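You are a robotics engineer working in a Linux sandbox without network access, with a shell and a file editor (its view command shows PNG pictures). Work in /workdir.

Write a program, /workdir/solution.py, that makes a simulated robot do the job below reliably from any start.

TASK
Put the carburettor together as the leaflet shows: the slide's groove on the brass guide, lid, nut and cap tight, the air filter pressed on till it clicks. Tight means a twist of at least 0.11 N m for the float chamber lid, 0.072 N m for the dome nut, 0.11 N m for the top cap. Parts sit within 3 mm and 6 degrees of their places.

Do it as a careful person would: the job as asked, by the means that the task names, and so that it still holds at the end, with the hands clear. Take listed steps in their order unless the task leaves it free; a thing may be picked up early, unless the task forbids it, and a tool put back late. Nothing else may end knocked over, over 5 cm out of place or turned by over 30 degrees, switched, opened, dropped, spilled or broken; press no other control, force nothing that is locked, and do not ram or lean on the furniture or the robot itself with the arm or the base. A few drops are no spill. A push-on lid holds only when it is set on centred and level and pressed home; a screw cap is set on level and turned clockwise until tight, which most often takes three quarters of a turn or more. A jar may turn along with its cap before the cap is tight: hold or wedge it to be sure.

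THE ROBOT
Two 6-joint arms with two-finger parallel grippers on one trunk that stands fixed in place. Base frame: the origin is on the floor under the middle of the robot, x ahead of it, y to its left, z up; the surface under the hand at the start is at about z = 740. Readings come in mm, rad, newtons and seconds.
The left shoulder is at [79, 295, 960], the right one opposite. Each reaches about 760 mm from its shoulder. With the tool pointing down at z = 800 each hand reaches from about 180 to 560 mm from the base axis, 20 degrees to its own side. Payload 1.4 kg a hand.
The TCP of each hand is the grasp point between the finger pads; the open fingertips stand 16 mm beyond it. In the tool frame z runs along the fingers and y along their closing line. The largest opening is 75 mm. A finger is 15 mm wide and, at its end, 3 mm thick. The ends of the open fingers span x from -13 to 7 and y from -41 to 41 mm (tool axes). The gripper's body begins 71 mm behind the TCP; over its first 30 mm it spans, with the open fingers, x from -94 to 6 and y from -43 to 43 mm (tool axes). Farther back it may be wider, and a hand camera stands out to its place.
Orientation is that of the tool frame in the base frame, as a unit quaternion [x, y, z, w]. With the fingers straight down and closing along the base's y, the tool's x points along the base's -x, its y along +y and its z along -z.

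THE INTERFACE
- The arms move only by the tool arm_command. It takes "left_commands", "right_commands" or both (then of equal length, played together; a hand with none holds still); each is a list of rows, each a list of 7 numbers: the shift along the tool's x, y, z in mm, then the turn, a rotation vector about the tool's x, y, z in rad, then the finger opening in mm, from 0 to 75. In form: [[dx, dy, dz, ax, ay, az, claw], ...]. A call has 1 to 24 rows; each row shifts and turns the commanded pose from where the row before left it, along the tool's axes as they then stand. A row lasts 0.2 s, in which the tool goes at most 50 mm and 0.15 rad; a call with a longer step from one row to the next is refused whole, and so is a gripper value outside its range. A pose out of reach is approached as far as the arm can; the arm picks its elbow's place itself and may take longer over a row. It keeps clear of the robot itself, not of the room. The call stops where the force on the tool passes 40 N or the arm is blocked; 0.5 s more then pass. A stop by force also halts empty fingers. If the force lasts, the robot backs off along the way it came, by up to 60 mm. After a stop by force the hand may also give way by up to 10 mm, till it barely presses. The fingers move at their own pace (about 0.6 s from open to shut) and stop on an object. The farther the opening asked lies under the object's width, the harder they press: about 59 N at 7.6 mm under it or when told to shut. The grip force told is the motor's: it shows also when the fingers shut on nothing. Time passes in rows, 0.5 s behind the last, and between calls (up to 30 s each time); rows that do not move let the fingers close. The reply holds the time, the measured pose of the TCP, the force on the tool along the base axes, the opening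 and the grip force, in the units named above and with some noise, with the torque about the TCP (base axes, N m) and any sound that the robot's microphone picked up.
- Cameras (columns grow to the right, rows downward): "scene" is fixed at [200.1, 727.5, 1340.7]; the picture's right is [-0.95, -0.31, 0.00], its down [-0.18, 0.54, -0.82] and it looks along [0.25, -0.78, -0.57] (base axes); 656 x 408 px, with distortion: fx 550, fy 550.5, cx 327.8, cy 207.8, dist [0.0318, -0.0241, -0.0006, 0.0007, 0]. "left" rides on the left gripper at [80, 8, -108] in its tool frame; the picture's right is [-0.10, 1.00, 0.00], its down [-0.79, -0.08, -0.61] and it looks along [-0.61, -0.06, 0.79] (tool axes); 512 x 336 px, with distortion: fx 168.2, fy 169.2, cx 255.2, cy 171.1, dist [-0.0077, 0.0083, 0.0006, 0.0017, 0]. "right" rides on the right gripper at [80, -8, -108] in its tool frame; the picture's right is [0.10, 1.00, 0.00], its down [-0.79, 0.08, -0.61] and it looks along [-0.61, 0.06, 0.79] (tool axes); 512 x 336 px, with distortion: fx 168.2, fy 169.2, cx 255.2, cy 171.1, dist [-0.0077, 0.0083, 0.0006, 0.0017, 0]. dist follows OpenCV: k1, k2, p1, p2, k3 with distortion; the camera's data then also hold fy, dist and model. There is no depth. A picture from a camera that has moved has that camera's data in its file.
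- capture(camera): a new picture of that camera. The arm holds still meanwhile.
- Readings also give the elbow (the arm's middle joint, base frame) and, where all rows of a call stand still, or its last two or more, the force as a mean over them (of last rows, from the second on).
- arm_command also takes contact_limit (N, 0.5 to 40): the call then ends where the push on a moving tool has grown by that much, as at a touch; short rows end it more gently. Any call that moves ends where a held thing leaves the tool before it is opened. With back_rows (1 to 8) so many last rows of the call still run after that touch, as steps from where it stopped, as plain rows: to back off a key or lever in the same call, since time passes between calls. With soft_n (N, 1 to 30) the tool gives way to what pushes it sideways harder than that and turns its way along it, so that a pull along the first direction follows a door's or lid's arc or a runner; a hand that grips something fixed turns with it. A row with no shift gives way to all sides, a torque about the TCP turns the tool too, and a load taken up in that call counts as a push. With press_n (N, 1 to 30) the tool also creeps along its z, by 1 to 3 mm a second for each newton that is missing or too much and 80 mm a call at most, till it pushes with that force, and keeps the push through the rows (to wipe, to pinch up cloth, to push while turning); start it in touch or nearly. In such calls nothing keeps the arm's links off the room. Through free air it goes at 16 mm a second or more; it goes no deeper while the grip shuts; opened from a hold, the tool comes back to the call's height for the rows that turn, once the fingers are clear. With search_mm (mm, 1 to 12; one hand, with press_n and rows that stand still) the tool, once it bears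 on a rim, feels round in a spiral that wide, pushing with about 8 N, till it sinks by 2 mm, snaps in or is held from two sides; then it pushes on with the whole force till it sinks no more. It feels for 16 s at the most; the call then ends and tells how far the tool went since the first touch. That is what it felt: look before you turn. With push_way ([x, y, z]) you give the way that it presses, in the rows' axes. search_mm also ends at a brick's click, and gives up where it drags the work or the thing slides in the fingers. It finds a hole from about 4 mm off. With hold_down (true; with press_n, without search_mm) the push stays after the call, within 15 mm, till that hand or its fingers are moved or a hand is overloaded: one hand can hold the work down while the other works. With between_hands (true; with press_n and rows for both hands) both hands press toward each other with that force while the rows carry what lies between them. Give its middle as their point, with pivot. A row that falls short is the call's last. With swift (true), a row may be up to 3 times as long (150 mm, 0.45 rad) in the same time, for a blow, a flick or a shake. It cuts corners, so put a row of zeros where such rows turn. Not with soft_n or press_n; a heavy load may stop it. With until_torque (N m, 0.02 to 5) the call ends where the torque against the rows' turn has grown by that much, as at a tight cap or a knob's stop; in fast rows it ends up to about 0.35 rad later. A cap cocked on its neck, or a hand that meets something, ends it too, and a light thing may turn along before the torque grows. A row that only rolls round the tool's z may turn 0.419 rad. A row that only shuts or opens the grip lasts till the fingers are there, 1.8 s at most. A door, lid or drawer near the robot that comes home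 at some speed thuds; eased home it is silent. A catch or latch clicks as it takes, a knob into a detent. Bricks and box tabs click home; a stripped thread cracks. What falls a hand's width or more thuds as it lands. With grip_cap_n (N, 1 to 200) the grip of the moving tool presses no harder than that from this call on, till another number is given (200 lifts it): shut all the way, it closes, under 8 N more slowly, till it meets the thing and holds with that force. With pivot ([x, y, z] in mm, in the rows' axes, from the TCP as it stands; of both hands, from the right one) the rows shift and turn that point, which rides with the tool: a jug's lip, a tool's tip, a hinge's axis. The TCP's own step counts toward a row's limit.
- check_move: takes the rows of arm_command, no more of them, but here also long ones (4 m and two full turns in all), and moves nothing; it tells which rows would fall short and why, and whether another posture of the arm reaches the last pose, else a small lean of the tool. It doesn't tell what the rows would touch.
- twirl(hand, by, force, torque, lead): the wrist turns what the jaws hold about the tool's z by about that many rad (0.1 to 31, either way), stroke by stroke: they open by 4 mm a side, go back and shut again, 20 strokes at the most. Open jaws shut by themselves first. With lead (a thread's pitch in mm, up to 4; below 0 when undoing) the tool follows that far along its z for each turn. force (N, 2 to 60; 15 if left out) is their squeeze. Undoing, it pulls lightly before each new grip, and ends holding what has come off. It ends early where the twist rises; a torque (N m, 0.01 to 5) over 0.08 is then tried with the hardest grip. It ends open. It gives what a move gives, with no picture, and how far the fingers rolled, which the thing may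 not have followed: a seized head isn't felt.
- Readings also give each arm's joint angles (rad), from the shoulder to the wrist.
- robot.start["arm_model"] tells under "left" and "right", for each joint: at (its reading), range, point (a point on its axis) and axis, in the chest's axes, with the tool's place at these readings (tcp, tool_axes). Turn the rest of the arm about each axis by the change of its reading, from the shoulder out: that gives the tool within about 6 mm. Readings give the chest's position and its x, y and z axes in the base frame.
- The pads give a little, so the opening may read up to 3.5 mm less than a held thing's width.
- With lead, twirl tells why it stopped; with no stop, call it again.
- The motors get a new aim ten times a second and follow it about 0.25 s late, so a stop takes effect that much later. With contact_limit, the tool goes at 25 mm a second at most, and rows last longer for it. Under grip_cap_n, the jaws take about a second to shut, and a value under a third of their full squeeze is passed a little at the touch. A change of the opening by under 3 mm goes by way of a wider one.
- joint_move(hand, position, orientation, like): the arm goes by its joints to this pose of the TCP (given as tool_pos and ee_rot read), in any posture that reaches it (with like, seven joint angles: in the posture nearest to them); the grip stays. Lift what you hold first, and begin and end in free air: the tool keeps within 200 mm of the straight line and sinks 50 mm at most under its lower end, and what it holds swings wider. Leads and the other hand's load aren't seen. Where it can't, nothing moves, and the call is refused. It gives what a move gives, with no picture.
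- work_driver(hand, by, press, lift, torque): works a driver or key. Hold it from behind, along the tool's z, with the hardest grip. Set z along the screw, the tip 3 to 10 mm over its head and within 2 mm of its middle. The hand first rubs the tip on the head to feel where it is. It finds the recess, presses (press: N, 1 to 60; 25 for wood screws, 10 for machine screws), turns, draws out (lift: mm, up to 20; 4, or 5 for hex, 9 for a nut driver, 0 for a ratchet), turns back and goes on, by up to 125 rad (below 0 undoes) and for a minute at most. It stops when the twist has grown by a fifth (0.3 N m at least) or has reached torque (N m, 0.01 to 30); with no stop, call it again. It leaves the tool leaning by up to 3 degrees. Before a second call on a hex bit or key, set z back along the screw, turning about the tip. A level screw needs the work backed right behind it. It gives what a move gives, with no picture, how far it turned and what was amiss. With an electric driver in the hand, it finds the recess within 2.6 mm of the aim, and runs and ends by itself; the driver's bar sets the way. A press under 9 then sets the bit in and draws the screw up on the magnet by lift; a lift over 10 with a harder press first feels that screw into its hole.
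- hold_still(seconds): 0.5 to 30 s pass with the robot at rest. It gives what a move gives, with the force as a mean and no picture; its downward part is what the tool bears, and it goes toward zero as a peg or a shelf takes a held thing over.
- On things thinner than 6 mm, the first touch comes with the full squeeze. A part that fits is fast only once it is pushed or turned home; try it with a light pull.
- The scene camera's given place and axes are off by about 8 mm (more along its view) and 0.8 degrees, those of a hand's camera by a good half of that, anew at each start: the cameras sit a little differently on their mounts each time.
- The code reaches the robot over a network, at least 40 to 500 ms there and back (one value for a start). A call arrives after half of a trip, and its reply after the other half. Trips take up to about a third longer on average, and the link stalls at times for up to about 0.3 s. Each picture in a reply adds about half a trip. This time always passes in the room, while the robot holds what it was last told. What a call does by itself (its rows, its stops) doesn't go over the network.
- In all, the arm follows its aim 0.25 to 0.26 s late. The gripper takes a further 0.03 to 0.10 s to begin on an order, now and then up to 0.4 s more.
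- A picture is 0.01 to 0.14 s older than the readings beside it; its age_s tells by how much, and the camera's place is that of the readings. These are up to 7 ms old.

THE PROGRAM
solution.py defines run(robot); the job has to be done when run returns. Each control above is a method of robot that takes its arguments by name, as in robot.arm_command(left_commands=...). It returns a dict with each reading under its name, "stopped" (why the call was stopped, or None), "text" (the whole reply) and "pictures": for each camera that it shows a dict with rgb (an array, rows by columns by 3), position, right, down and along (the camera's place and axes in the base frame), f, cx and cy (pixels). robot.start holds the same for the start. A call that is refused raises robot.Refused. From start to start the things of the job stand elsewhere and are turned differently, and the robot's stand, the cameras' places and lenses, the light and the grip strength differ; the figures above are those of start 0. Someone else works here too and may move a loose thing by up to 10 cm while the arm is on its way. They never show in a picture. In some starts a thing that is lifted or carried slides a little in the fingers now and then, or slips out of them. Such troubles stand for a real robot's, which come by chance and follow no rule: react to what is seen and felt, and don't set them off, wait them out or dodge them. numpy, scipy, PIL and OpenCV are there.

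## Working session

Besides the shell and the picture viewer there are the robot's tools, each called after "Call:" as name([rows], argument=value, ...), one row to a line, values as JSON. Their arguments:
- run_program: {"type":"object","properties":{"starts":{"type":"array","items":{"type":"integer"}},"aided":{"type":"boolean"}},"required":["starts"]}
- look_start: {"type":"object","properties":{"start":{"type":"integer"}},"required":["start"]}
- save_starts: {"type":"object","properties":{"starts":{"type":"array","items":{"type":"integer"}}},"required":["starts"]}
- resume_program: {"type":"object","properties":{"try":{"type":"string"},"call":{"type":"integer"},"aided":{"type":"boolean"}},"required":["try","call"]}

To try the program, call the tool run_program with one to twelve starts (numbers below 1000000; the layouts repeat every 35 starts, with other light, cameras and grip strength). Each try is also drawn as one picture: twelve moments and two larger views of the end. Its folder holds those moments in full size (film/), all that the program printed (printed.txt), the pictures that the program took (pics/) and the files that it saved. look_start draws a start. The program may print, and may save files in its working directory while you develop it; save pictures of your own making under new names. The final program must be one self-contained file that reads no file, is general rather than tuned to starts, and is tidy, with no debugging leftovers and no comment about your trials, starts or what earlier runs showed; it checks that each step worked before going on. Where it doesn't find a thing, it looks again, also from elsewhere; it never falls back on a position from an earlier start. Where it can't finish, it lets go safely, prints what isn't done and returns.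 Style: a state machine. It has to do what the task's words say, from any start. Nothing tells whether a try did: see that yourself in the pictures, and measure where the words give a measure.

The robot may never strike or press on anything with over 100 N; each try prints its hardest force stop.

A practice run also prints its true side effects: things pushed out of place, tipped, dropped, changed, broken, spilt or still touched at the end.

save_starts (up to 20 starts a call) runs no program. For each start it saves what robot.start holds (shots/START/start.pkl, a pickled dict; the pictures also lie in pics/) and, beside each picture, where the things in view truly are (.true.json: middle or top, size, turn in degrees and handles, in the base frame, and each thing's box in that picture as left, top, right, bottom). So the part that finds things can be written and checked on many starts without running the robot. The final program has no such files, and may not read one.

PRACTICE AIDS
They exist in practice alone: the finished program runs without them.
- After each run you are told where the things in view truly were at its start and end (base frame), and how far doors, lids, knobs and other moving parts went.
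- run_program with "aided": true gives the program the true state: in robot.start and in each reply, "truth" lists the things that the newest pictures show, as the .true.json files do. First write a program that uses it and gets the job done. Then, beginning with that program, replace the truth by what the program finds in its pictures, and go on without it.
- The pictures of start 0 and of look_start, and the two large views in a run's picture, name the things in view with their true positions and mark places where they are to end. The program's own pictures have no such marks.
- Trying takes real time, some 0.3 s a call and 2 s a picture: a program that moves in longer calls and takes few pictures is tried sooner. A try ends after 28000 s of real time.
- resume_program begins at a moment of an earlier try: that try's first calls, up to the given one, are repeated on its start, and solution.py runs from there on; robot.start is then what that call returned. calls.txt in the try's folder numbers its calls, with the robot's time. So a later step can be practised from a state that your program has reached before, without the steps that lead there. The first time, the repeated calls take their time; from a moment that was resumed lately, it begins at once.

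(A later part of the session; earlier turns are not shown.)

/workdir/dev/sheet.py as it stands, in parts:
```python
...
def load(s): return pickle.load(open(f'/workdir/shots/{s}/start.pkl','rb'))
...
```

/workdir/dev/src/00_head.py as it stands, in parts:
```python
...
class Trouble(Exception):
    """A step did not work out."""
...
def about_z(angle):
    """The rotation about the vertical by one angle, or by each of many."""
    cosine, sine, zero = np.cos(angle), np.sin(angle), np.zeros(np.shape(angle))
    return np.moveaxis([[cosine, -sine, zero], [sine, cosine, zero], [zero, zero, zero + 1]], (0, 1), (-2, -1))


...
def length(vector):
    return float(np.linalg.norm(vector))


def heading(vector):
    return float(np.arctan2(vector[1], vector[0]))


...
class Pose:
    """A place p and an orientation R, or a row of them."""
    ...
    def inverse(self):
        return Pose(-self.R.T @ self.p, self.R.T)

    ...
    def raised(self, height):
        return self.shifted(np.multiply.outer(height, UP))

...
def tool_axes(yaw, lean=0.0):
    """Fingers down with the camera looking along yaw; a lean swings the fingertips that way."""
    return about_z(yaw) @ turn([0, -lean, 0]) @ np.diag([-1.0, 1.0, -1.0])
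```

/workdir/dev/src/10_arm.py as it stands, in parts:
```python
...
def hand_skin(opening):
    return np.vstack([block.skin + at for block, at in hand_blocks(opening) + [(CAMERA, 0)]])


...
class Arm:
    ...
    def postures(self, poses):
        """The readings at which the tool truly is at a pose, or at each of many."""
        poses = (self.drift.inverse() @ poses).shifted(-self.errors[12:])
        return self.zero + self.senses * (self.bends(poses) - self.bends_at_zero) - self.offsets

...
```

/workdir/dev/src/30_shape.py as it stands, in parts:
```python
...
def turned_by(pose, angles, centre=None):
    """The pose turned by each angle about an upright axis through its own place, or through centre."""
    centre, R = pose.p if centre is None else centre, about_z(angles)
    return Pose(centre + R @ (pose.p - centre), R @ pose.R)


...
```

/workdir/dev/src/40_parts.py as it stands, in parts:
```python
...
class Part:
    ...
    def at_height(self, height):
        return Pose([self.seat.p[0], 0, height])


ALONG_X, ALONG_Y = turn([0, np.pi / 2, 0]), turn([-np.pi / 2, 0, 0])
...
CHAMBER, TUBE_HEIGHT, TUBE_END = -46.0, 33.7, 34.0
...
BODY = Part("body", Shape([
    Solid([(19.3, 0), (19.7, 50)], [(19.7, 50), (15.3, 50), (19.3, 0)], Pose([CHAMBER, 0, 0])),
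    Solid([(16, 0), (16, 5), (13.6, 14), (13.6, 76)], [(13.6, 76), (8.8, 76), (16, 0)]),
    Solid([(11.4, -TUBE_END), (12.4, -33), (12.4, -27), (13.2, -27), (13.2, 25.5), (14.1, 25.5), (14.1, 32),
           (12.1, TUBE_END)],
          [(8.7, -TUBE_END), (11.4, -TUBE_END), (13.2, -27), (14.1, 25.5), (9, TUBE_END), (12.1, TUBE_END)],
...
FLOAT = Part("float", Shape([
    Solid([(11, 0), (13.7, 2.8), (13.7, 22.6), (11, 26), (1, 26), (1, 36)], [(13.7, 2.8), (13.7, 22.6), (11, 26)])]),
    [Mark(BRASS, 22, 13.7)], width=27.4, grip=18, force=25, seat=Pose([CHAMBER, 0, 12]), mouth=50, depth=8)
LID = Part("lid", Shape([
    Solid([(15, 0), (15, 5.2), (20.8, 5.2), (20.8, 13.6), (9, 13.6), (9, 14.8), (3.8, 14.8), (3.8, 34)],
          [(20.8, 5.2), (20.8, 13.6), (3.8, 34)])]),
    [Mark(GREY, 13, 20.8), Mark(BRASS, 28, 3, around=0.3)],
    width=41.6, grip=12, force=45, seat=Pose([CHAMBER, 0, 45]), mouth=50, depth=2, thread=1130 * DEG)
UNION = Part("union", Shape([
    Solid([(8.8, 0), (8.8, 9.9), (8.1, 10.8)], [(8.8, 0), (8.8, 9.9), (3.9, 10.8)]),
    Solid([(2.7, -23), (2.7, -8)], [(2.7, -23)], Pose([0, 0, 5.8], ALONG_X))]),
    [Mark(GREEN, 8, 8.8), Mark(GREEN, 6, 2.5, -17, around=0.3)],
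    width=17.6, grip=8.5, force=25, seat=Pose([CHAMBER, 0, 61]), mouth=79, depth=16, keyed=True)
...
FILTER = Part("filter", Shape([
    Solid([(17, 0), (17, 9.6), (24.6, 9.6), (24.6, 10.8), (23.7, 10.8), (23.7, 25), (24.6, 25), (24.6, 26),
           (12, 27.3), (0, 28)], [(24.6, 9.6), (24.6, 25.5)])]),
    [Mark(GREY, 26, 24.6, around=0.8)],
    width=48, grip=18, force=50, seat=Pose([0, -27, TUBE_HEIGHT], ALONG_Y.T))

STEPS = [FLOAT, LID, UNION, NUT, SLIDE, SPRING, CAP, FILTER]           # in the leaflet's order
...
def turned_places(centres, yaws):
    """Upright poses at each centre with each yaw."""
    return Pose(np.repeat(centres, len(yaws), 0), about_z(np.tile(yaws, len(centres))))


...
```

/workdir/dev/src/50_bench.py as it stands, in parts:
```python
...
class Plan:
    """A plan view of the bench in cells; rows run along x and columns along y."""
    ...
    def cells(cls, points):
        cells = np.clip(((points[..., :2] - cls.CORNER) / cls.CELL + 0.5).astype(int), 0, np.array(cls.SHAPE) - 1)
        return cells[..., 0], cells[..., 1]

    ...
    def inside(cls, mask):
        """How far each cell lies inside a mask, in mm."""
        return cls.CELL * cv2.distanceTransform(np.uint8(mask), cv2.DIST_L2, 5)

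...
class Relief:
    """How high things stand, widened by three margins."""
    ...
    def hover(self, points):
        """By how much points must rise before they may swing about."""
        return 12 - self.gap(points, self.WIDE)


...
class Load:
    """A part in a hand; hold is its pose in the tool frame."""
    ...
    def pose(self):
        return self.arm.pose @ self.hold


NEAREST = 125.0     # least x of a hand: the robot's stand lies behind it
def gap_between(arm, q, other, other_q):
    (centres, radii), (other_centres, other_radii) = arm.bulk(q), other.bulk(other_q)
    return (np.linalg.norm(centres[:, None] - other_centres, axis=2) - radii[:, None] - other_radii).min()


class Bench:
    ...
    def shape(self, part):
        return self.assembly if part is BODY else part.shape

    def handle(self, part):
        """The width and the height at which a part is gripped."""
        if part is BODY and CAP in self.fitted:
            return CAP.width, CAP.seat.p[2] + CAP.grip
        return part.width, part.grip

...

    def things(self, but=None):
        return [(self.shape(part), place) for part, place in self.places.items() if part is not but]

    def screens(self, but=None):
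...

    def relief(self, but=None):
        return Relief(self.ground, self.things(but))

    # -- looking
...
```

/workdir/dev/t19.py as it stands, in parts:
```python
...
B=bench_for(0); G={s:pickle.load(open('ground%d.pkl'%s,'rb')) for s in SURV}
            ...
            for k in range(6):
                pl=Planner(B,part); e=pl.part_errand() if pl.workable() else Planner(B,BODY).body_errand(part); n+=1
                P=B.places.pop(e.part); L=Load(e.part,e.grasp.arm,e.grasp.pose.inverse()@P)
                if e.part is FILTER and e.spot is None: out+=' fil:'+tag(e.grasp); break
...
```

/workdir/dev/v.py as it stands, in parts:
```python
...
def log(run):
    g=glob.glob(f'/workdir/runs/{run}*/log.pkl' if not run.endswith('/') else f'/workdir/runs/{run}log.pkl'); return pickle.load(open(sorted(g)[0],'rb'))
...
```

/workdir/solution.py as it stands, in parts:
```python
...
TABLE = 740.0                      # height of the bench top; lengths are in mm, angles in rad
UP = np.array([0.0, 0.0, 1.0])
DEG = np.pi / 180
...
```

```bash
cd /workdir/dev; python - <<'E'
import re
p='src/50_bench.py'; s=open(p).read()
s=s.replace('''    def things(self, but=None):
        return [(self.shape(part), place) for part, place in self.places.items() if part is not but]
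''','''    def things(self, *but):
        return [(self.shape(part), place) for part, place in self.places.items() if part not in but]
''')
s=s.replace('''    def relief(self, but=None):
        return Relief(self.ground, self.things(but))
''','''    def relief(self, *but):
        return Relief(self.ground, self.things(*but))
''')
open(p,'w').write(s)
p='src/40_parts.py'; s=open(p).read()
s=s.replace("seat=Pose([0, -27, TUBE_HEIGHT], ALONG_Y.T))","seat=Pose([0, -27, TUBE_HEIGHT], ALONG_Y.T @ about_z(-np.pi / 2)))")
open(p,'w').write(s)
E
cat > src/60_plan.py <<'E'
# ---------------------------------------------------------------- planning

PAD = np.array([0, 0, 10.0])                 # where the pads bear, in the tool frame
YAWS = np.arange(24) * 15 * DEG
LEANS = np.array([0, 20, 35, 50]) * DEG      # leaning reaches farther; the filter is held at the last
LEAN_COSTS = np.array([0, 0.4, 0.9, 1.6])
SPOUT_COSTS = np.tile([0, 0.5] + [np.inf] * 9 + [0.5], 2)     # by yaw: the fingers keep off the union's spout
SPARE = 24.0                                 # how much wider than a part the fingers come down
STROKE_SPARE = 14.0                          # how much wider they go back between two strokes
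OWN_SIDE = 215.0                             # how far a hand may cross the middle: the other arm is parked there
PUSH_GAP = 20.0                              # between the filter's seat and the place from which it is aimed

# The body's footprint as discs (x, y, radius), and the hand that holds it by the engine end of its tube.
FOOTPRINT = np.array([(0, 0, 25), (CHAMBER, 0, 22), (0, 22, 18), (0, -22, 18)])
BRACE = Pose([0, 23.7, 28], tool_axes(-90 * DEG, 40 * DEG)) @ Pose(-PAD)
BRACE_OPENING, BRACE_RUN = 42.0, 55.0

# The hand whose fingers, closing on the union's spout from both sides, set it straight.
COMB = Pose([CHAMBER - 17.5, 0, 79], tool_axes(np.pi))


def grasps(height, lean):
    """Poses of the tool for each of YAWS, in the frame of a part that is gripped at a height."""
    R = tool_axes(YAWS, lean)
    return Pose(UP * max(height, 2 + 6 * np.cos(lean) + 7 * np.sin(lean)) - R @ PAD, R)


PUSH_GRASP = grasps(FILTER.grip, LEANS[-1])[0]


@dataclass
class Station:
    """A pose of a tool, and the height over it from which the arm may swing away."""
    arm: Arm
    pose: Pose
    hover: float


@dataclass
class Errand:
    """A part, where it is gripped, and the place on the mat that it goes to (None: onto the body)."""
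    part: Part
    grasp: Station
    spot: Pose = None


class Planner:
    """Chooses arms, grasps and spots for one part. Costs are tables by arm, lean and yaw.

    without: a thing that is thought away; reserved: points over which the mat is to stay free."""

    def __init__(self, bench, part, without=None, reserved=np.zeros((0, 3))):
        self.bench, self.part, self.reserved = bench, part, reserved
        self.relief, self.bare = bench.relief(part, without), Relief(bench.ground, [])
        self.width, self.grip = bench.handle(part)
        self.grasps = [grasps(self.grip, lean) for lean in LEANS]
        self.yaw_costs = SPOUT_COSTS if part is UNION else 0

    def space(self, *but):
        """How far each cell of the mat lies from its edge and from the things on it."""
        free = (self.bench.relief(*but).widened[Relief.TIGHT] < TABLE + 1) & self.bench.mat
        free[Plan.cells(self.reserved)] = False
        return Plan.inside(free)

    def rate(self, arm, tools, opening, carried=None, least_hover=None):
        """The cost of each pose of the tool and the hover that it needs; carried is the load's skin there."""
        costs, hovers = arm.effort(tools), np.zeros(len(tools.p))
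        live = np.flatnonzero(np.isfinite(costs))
        points = tools[live](hand_skin(opening))
        tight, fair, wide = (self.relief.gap(points, margin) < 0 for margin in Relief.MARGINS)
        astray = (points[..., 0].min(1) < NEAREST) | ((points[..., 1] * np.sign(arm.base[1])).min(1) < -OWN_SIDE)
        costs[live] += np.where(tight | astray, np.inf, 0.8 * fair + 0.3 * wide)
        if least_hover is not None:
            hovers[live] = np.maximum(self.relief.hover(points), max(least_hover, self.relief.hover(carried)))
            costs = costs + arm.effort(tools.raised(hovers)) / 2
        return costs, hovers

    def standings(self, arm, place, holds):
        """Rates holding the part at a place on the bench."""
        skin = place(self.bench.shape(self.part).skin)
        return self.rate(arm, place @ holds, min(self.width + SPARE, 75), skin, 45)

    def spans(self, arm, body, holds):
        """The cost of starting a clockwise stroke at each yaw, and the stroke's greatest length."""
        costs = self.rate(arm, body @ self.part.seat @ holds, self.width + STROKE_SPARE)[0]
        stretch = np.cumsum([np.roll(costs, back) for back in range(9)], 0)
        steps = np.maximum(np.isfinite(stretch).sum(0) - 1, 0)
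        mean = stretch[steps, np.arange(len(costs))] / (steps + 1)
        return np.where(steps >= 3, mean + 0.15 * (8 - steps), np.inf), steps * YAWS[1]

    def fittings(self, arm, body, holds):
        """Rates holding the part as deep in the body as the hand takes it."""
        part = self.part
        foot = body @ part.at_height(part.mouth - part.depth)
        costs, hovers = self.rate(arm, foot @ holds, self.width + STROKE_SPARE, foot(part.shape.skin), part.depth + 25)
        return costs + (self.spans(arm, body, holds)[0] if part.thread else 0), hovers

    def table(self, rating, *arguments):
        """Costs and hovers of a rating for both arms and all grasps."""
        rated = np.array([[rating(arm, *arguments, holds) for holds in self.grasps] for arm in self.bench.arms])
        return rated[:, :, 0] + LEAN_COSTS[:, None] + self.yaw_costs, rated[:, :, 1]

    def fit_costs(self, body):
        if self.part is FILTER:
            costs = np.full((2, len(LEANS), len(YAWS)), np.inf)
            costs[:, -1] = [[self.push_cost(arm, body)] for arm in self.bench.arms]
            return costs
        costs = self.table(self.fittings, body)[0]
        costs[:, 1 if self.part.thread else 2:] = np.inf
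        return costs

    # -- where the body has to stand

    def push_efforts(self, arm, bodies):
        other, waiting = self.bench.other(arm), bodies @ FILTER.seat @ PUSH_GRASP.raised(PUSH_GAP)
        return (arm.effort(bodies @ FILTER.seat @ PUSH_GRASP) + arm.effort(waiting.raised(40))
                + other.effort(bodies @ BRACE) + other.effort(bodies @ BRACE @ Pose([0, 0, -BRACE_RUN])))

    def push_cost(self, arm, body):
        """The cost of pushing the filter on with one arm while the other holds the body."""
        other, effort = self.bench.other(arm), self.push_efforts(arm, body)
        if np.isinf(effort):
            return np.inf
        pushing, bracing = body @ FILTER.seat @ PUSH_GRASP, body @ BRACE
        gap = gap_between(arm, arm.postures(pushing), other, other.postures(bracing))
        points = np.vstack([pushing(hand_skin(75)), bracing(hand_skin(BRACE_OPENING))])
        clear = self.bare.gap(points, Relief.WIDE) > 0 and points[:, 0].min() > NEAREST + 20
        return effort + 0.02 * max(60 - gap, 0) if clear and gap > 20 else np.inf

    def work_efforts(self, step, bodies):
        """How awkward this step and the next ones are with the body at each of the places."""
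        if step is FILTER:
            return np.min([self.push_efforts(arm, bodies) for arm in self.bench.arms], 0)
        efforts = []
        for arm in self.bench.arms:
            outward = np.arctan2(*(bodies.p - arm.base).T[1::-1])
            tools = [Pose(bodies([[x, 0, 150]])[:, 0], tool_axes(outward)) for x in (0, CHAMBER)]
            if step in (FLOAT, LID):
                tools += [bodies @ LID.seat @ grasps(LID.grip + 40, 0)[yaw] for yaw in (9, 15)]
            if step is UNION:
                tools += [bodies @ COMB.raised(40)]
            efforts.append(sum(arm.effort(tool) for tool in tools))
        return np.min(efforts, 0) + 0.2 * np.minimum(np.max(efforts, 0), 5)

    def room_for(self, step, bodies, space):
        """How far the body stays from other things, also when it turns along at the end of the next thread."""
        screwed = [part for part in STEPS[STEPS.index(step):] if part.thread][:1]
        discs = [FOOTPRINT * [1, 1, 0]]
        for part in screwed:
            discs += [part.seat.p + (discs[0] - part.seat.p) @ about_z(angle * DEG) for angle in (25, 50)]
        return (space[Plan.cells(bodies(np.vstack(discs)))] - np.tile(FOOTPRINT[:, 2], len(discs))).min(-1)

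    def workable(self):
        """Whether the part can be fitted with the body where it stands."""
        body = self.bench.places[BODY]
        if self.part is FILTER:
            return self.fit_costs(body).min() < 4
        roomy = not self.part.thread or self.room_for(self.part, body, self.space(BODY, self.part)) > 0
        return roomy and self.fit_costs(body)[:, 0].min() < 3.5

    # -- errands

    def picks(self):
        place = self.bench.places[self.part]
        costs, hovers = self.table(self.standings, place)
        own = Relief(self.bench.ground, [(self.bench.shape(self.part), place)])
        for lean, holds in enumerate(self.grasps):
            costs[:, lean, own.gap((place @ holds)(hand_skin(self.width + 20)), Relief.TIGHT) < 0] = np.inf
        return costs, hovers

    def chained(self, costs, then):
        """The cost of each grasp with what follows it; a round part may be turned at will in between."""
        return costs + (then if self.part.keyed else then.min(2, keepdims=True))

    def station(self, place, costs, hovers):
        """The cheapest grasp of the part at a place."""
        arm, lean, yaw = best = np.unravel_index(costs.argmin(), costs.shape)
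        return Station(self.bench.arms[arm], place @ self.grasps[lean][yaw], hovers[best])

    def errand(self, costs, hovers, spot=None):
        return Errand(self.part, self.station(self.bench.places[self.part], costs, hovers), spot)

    def free_spots(self):
        """Places on the mat with room for the part, the handiest first."""
        spots = np.array([(x, y, TABLE) for x in range(240, 560, 20) for y in range(-200, 201, 20)], float)
        spots = spots[self.space(self.part)[Plan.cells(spots)] > self.bench.shape(self.part).radius + 14]
        return [Pose(spot) for spot in sorted(spots, key=lambda spot: np.hypot(spot[0] - 370, 0.7 * spot[1]))]

    def part_errand(self, aside=False):
        """Takes the part to the body, or first to a spot from which that can be done, or only aside."""
        picks, hovers = self.picks()
        fits = np.zeros(picks.shape) if aside else self.fit_costs(self.bench.places[BODY])
        direct = self.chained(picks, fits) + (np.inf if aside else 0)
        options = [(direct.min() - 3, direct, None)] if np.isfinite(direct.min()) else []
        for spot in self.free_spots() if direct.min() > 4 and np.isfinite(picks.min()) else []:
            there, best = self.table(self.standings, spot)[0], (np.inf, None, None)
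            for steps, yaw in enumerate(YAWS if self.part.keyed else [0.0]):
                turned = np.roll(there, -steps, 2)
                first = self.chained(picks, turned)
                total = first.min() + self.chained(turned, fits).min()
                best = min(best, (total, first, spot @ Pose(R=about_z(yaw))), key=lambda option: option[0])
            options += [best] if np.isfinite(best[0]) else []
            if len(options) >= 10:
                break
        if not options:
            return None
        _, costs, spot = min(options, key=lambda option: option[0])
        return self.errand(costs, hovers, spot)

    def body_errand(self, step):
        """Takes the body to where a step can be done, or at least nearer to the middle."""
        picks, hovers = self.picks()
        picks[:, -1] = np.inf
        centres = np.array([(x, y, TABLE) for x in range(290, 500, 10) for y in range(-180, 181, 10)], float)
        bodies = turned_places(centres, YAWS)
        room = self.room_for(step, bodies, self.space(BODY))
        bodies, room = bodies[room > 5], room[room > 5]
        carry = np.min([picks[i, lean, yaw] + arm.effort(bodies @ self.grasps[lean][yaw].raised(45))
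                        for i, arm in enumerate(self.bench.arms) for lean, yaw in np.argwhere(np.isfinite(picks[i]))]
                       + [np.full(len(room), np.inf)], 0)
        off_middle = np.hypot(bodies.p[:, 0] - 390, bodies.p[:, 1]) / 100
        efforts = self.work_efforts(step, bodies)
        ranks = np.minimum(efforts, 20 + 5 * off_middle) + 0.3 * off_middle + carry / 3 + 2 / room
        for index in np.argsort(ranks)[:np.isfinite(ranks).sum()]:
            body = bodies[index]
            if step is FILTER and efforts[index] < 20 and min(self.push_cost(arm, body) for arm in self.bench.arms) > 3.5:
                continue
            costs = self.chained(picks, self.table(self.standings, body)[0])
            if np.isfinite(costs.min()):
                return self.errand(costs, hovers, body)
        return None

    def clearing_errand(self):
        """Takes away a thing that keeps the hands from the part."""
        places = self.bench.places
        for other in sorted(places, key=lambda other: length(places[other].p - places[self.part].p))[1:]:
            costs, hovers = Planner(self.bench, self.part, without=other).picks()
            if np.isfinite(costs.min()):
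                hand = self.station(places[self.part], costs, hovers).pose(hand_skin(75))
                planner = Planner(self.bench, other, reserved=hand[hand[:, 2] < TABLE + 110])
                errand = planner.body_errand(self.part) if other is BODY else planner.part_errand(aside=True)
                if errand:
                    return errand
        return None

    def next_errand(self):
        """The errand that brings the part nearer to its seat."""
        if self.workable():
            errand = self.part_errand() or self.clearing_errand()
        else:
            errand = Planner(self.bench, BODY).body_errand(self.part)
        if not errand:
            raise Trouble(f"no arm can bring the {self.part.name} and the body together")
        return errand

    # -- with the part in a hand

    def delivery(self, load, spot=None, any_turn=False):
        """The station that puts a held part on a spot or into the body, or None."""
        holds = turned_by(load.hold.inverse(), YAWS, np.zeros(3))
        if spot is None:
            place = self.bench.places[BODY] @ self.part.at_height(self.part.mouth - self.part.depth)
            costs, hovers = self.fittings(load.arm, self.bench.places[BODY], holds)
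        else:
            place = spot
            costs, hovers = self.standings(load.arm, spot, holds)
        best = 0 if self.part.keyed and not any_turn else costs.argmin()
        return Station(load.arm, place @ holds[best], hovers[best]) if np.isfinite(costs[best]) else None
E
python - <<'E'
s=open('/workdir/dev/t19.py').read()
s=s.replace("pl=Planner(B,part); e=pl.part_errand() if pl.workable() else Planner(B,BODY).body_errand(part); n+=1","e=Planner(B,part).next_errand(); n+=1")
s=s.replace("P=B.places.pop(e.part); L=Load(e.part,e.grasp.arm,e.grasp.pose.inverse()@P)","P=B.places.pop(e.part); P=P if e.part.keyed else Pose(P.p,about_z(heading(e.grasp.pose.R[:,1])-np.pi/2)); L=Load(e.part,e.grasp.arm,e.grasp.pose.inverse()@P)")
open('/workdir/dev/t19.py','w').write(s)
E
timeout 550 python t19.py 'range(0,35)' 2>&1 | cut -c1-230 | tail -40
```

```text
0 11  flo:L0 lid:L0/90 uni:L0 nut:L0/120 sli:L0 (spr R0) spr:L0 (cap R20) cap:L0/120 (bod L0 330,20/135) fil:L50 1s
1 11  (flo L0) flo:R0 (bod R0 320,-10/-180) lid:R0/90 uni:R20 nut:R0/120 sli:R0 spr:R0 cap:R0/120 (bod L0 330,20/135) fil:L50 2s
2 9  flo:R20 (lid R0) lid:L0/45 uni:R20 nut:L0/120 sli:L0 spr:L0 cap:L0/120 fil:L50 1s
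3 10  flo:R20 (bod R20 290,60/165) lid:L0/90 uni:L0 nut:L0/120 sli:R0 spr:L0 cap:L0/120 (bod L0 330,20/135) fil:L50 1s
4 10  flo:L20 (bod R0 290,-30/-165) lid:R0/90 uni:L0 nut:R0/120 sli:L0 spr:L0 cap:R0/120 (bod L0 330,20/135) fil:L50 2s
5 10  flo:R20 lid:R0/90 uni:R0 nut:R0/120 (sli R35) sli:R0 spr:R0 cap:R0/120 (bod R0 390,0/150) fil:L50 1s
6 10  flo:R20 (bod R20 290,30/165) lid:L0/90 uni:L0 nut:R0/120 sli:R0 spr:R0 cap:R0/120 (bod L0 330,20/135) fil:L50 1s
7 12  flo:L20 (bod L0 380,170/150) lid:L0/90 (uni R0) uni:L0 (nut L35) nut:L0/120 sli:L0 spr:L20 cap:L0/120 (bod L0 390,20/150) fil:L50 1s
8 12  flo:L20 (lid R20) lid:L0/90 (uni L20) uni:R20 (nut L35) nut:L0/120 sli:L0 spr:L0 cap:L0/120 (bod L0 390,70/150) fil:L50 2s
9 13  flo:R0 (bod R0 390,-120/165) lid:R0/90 (uni R35) uni:R0 nut:R0/120 (sli R35) sli:R0 spr:R20 (cap R20) cap:R0/120 (bod R0 390,0/150) fil:L50 2s
10 10  (bod R35 360,150/90) flo:L0 lid:L0/90 uni:L0 nut:L0/120 sli:L0 spr:L0 cap:L0/120 (bod L0 390,10/150) fil:L50 1s
11 11  flo:R20 lid:L0/90 (bod R0 350,-90/-149) (uni L35) uni:L0 (nut L20) nut:R0/120 sli:R0 spr:R20 cap:R0/120 fil:L50 1s
12 10  flo:L0 (bod L0 310,-10/-165) lid:R0/90 uni:L0 nut:R0/120 sli:L0 spr:R0 cap:R0/120 (bod L0 330,20/135) fil:L50 1s
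13 8  flo:R0 lid:L0/90 uni:R0 nut:R0/120 sli:R0 spr:R0 cap:L0/120 fil:R50 1s
14 15  (flo R0) flo:L0 lid:L0/60 (uni R35) uni:L0 (nut R20) nut:L0/120 (sli R20) sli:L0 spr:L0 (cap L20) cap:L0/120 (bod L0 390,60/150) (fil R20) fil:L50 2s
15 10  (bod L20 320,-30/180) flo:L0 lid:R0/90 uni:L20 nut:R0/120 sli:L0 spr:L0 cap:R0/120 (bod L0 330,20/134) fil:L50 2s
16 15  (flo L35) flo:R0 (bod R0 370,-80/165) (lid L0) lid:R0/90 uni:R20 nut:R0/120 (sli L50) sli:R0 (spr R35) spr:R0 (cap L35) cap:R0/120 (bod R0 390,0/150) fil:L50 3s
17 12  (flo L0) flo:R0 (lid L20) lid:R0/45 uni:R20 nut:R0/120 sli:R0 (spr R35) spr:R0 cap:R0/120 (bod R0 400,-40/29) fil:R50 2s
18 12  flo:R20 (bod R0 290,-20/-165) lid:R0/90 (uni R20) uni:R0 nut:R0/120 sli:R0 spr:R0 cap:R0/120 (bod L0 330,10/135) (fil R0) fil:L50 2s
19 9  flo:R0 lid:R0/105 uni:R0 nut:R0/120 sli:R20 spr:R0 cap:R0/120 (bod R0 330,20/135) fil:L50 1s
20 13  (flo L50) flo:R0 (bod R0 320,40/165) lid:L0/90 uni:R0 (nut R20) nut:L0/120 sli:R0 spr:L0 (cap L50) cap:L0/120 (bod L0 380,30/150) fil:L50 2s
21 10  flo:R0 lid:R0/90 uni:R0 nut:R0/120 sli:L0 spr:R0 cap:R0/120 (bod R0 330,20/135) (fil R0) fil:L50 1s
22 11  (flo L0) flo:R0 (lid L0) lid:R0/45 uni:R0 (nut L35) nut:R0/120 sli:R20 spr:R0 cap:R0/45 fil:R50 1s
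23 16  flo:L20 (bod R0 400,-160/165) (lid R50) lid:R0/90 (uni L20) uni:R0 (bod R0 400,-40/120) (nut L35) nut:R0/120 sli:L20 spr:R20 (cap L35) cap:R0/120 (bod R0 390,0/150) (fil R0) fil:L50 2s
24 10  flo:R0 (bod R0 350,-90/-135) lid:R0/90 uni:R0 nut:R0/120 sli:R0 spr:R0 cap:R0/120 (bod R0 330,20/135) fil:L50 1s
25 12  flo:L20 lid:L0/90 (uni L50) uni:L0 (nut L35) nut:R0/120 sli:L0 (spr L35) spr:R0 cap:R0/60 (bod R0 400,-10/29) fil:R50 2s
26 11  (bod L20 310,-10/-165) flo:L0 lid:L0/90 (uni L0) uni:R0 nut:L0/120 sli:R0 spr:R0 cap:L0/120 (bod L0 330,20/135) fil:L50 1s
27 9  flo:L0 lid:R0/105 uni:L0 nut:R0/120 sli:L0 spr:R0 cap:R0/120 (bod L0 330,20/135) fil:L50 1s
28 10  (bod L20 290,-20/-165) flo:R0 lid:L0/90 uni:L0 (bod L0 290,20/75) nut:L0/120 sli:L0 spr:R0 cap:R0/120 fil:R50 1s
29 11  flo:L0 (bod L0 290,80/165) lid:L0/90 uni:L0 nut:L0/120 sli:L0 spr:L0 (cap R20) cap:L0/120 (bod L0 390,30/150) fil:L50 2s
30 10  flo:R20 (bod R0 290,30/165) lid:L0/90 uni:L0 nut:R0/120 sli:R0 spr:R0 cap:R0/120 (bod L0 330,30/135) fil:L50 1s
31 13  (flo L35) flo:R0 (lid L20) lid:R0/90 uni:L20 nut:R0/120 sli:L20 (spr L35) spr:R0 (cap L0) cap:R0/120 (bod R0 390,0/29) fil:R50 2s
32 11  flo:R0 (lid L20) lid:R0/45 uni:L20 nut:R0/75 (bod L20 350,-19/-59) sli:R0 spr:L0 cap:L0/120 (bod R0 390,0/150) fil:L50 2s
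33 9  flo:R0 lid:R0/60 uni:L0 nut:R0/120 sli:L20 spr:R20 (bod R20 340,30/44) cap:R0/120 fil:R50 1s
34 10  flo:R0 (bod R0 370,-80/165) lid:R0/90 uni:R0 nut:R0/120 sli:R0 spr:R0 cap:R0/120 (bod R0 330,20/134) fil:L50 1s
```

```bash
cd /workdir; ls runs/031_start0 runs/031_start0/pics | head -40; cat runs/031_start0/pics/*right.json | head -c 900; echo; head -c 600 runs/031_start0/calls.txt; cat dev/v.py; du -sh runs; python - <<'E'
import pickle
L=pickle.load(open('/workdir/runs/031_start0/log.pkl','rb'))
for n,k,o in L[1:4]: print(n,[x for x in o if not x.startswith(('left_','right_'))]); 
print([o for n,k,o in L if n=='capture'][0]['truth'][:2])
E
```

```text
runs/031_start0:
calls.txt
ck_done.pkl
ck_filternear.pkl
film
film.png
log.pkl
pics
printed.txt
snap000.jpg
snap001.jpg
snap002.jpg
snap003.jpg
snap004.jpg
snap005.jpg
snap006.jpg
solution.py

runs/031_start0/pics:
701_left.json
701_left.png
702_right.json
702_right.png
706_right.json
706_right.png
708_right.json
708_right.png
710_right.json
710_right.png
712_right.json
712_right.png
714_right.json
714_right.png
716_right.json
716_right.png
721_right.json
721_right.png
{"position": [322.9, -30.7, 987.0], "right": [0.1857, 0.9824, 0.0172], "down": [0.7628, -0.1552, 0.6277], "along": [0.6193, -0.1035, -0.7783], "f": 168.2, "cx": 255.2, "cy": 171.1, "fy": 169.2, "dist": [-0.0077, 0.0083, 0.0006, 0.0017, 0], "model": "radial", "age_s": 0.051}{"position": [383.2, 9.6, 910.9], "right": [0.8459, 0.5168, 0.1321], "down": [0.5258, -0.8495, -0.0431], "along": [0.0899, 0.1058, -0.9903], "f": 168.2, "cx": 255.2, "cy": 171.1, "fy": 169.2, "dist": [-0.0077, 0.0083, 0.0006, 0.0017, 0], "model": "radial", "age_s": 0.021}{"position": [374.3, 25.7, 906.2], "right": [0.8507, 0.508, 0.135], "down": [0.516, -0.8561, -0.0303], "along":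 [0.1002, 0.0955, -0.9904], "f": 168.2, "cx": 255.2, "cy": 171.1, "fy": 169.2, "dist": [-0.0077, 0.0083, 0.0006, 0.0017, 0], "model": "radial", "age_s": 0.042}{"position": [379.2, 19.6, 912.2], "right": [0.8609, 0.4903, 0.1359], "down": [0.502
1 5.5 s arm_command
2 7.2 s arm_command
3 11.4 s arm_command
4 11.4 s capture
5 16.1 s arm_command
6 16.1 s capture
7 21.1 s arm_command
8 21.2 s capture
9 25.6 s arm_command
10 25.7 s capture
11 31.2 s arm_command
12 32.4 s arm_command
13 32.4 s capture
14 38.0 s arm_command
15 38.7 s arm_command
16 38.8 s capture
17 44.2 s arm_command
18 47.4 s arm_command
19 53.3 s arm_command
20 54.9 s arm_command
21 55.0 s capture
22 59.6 s arm_command
23 59.6 s capture
24 64.8 s arm_command
25 64.9 s capture
26 69.3 s arm_command
27 69.4 s capture
28 74.8 s arm_command
29 76.0 s arm_command
30 76.0 s capimport pickle,cv2,numpy as np,sys,glob
def log(run):
    g=glob.glob(f'/workdir/runs/{run}*/log.pkl' if not run.endswith('/') else f'/workdir/runs/{run}log.pkl'); return pickle.load(open(sorted(g)[0],'rb'))
def pics(L):
    return [(i,c,p) for i,(n,k,o) in enumerate(L) for c,p in o.get('pictures',{}).items()]
def grid(ims,cols,name,scale=1,labels=None):
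    ims=[cv2.resize(np.ascontiguousarray(i),None,fx=scale,fy=scale,interpolation=cv2.INTER_CUBIC) if scale!=1 else i.copy() for i in ims]
    H=max(i.shape[0] for i in ims); W=max(i.shape[1] for i in ims)
    rows=(len(ims)+cols-1)//cols
    g=np.zeros((rows*H,cols*W,3),np.uint8)
    for k,i in enumerate(ims):
        if labels: cv2.putText(i,str(labels[k]),(3,14),0,0.5,(255,255,0),1,cv2.LINE_AA)
        g[k//cols*H:k//cols*H+i.shape[0],k%cols*W:k%cols*W+i.shape[1]]=i
    cv2.imwrite(f'/workdir/view/{name}.png',g[...,::-1])
3.4G	runs
capture ['stopped', 'text', 'taken', 'truth', 'pictures']
arm_command ['stopped', 'text', 'time', "right joints allow a turn about the tool's z of", 'chest position', 'chest axes', 'truth', 'pictures']
arm_command ['stopped', 'text', 'time', "right joints allow a turn about the tool's z of", 'chest position', 'chest axes', 'truth', 'pictures']
[{'name': 'carburettor body', 'centre': [348.0, 81.0, 778.0], 'size': [90.0, 60.0, 76.0], 'yaw': 25.0, 'tilt': 0, 'foot_top_z': [740.0, 816.0]}, {'name': 'fuel union', 'centre': [320.0, 63.0, 807.0], 'size': [32.0, 18.0, 11.0], 'yaw': 34.0, 'tilt': 0, 'foot_top_z': [801.0, 812.0]}]
```

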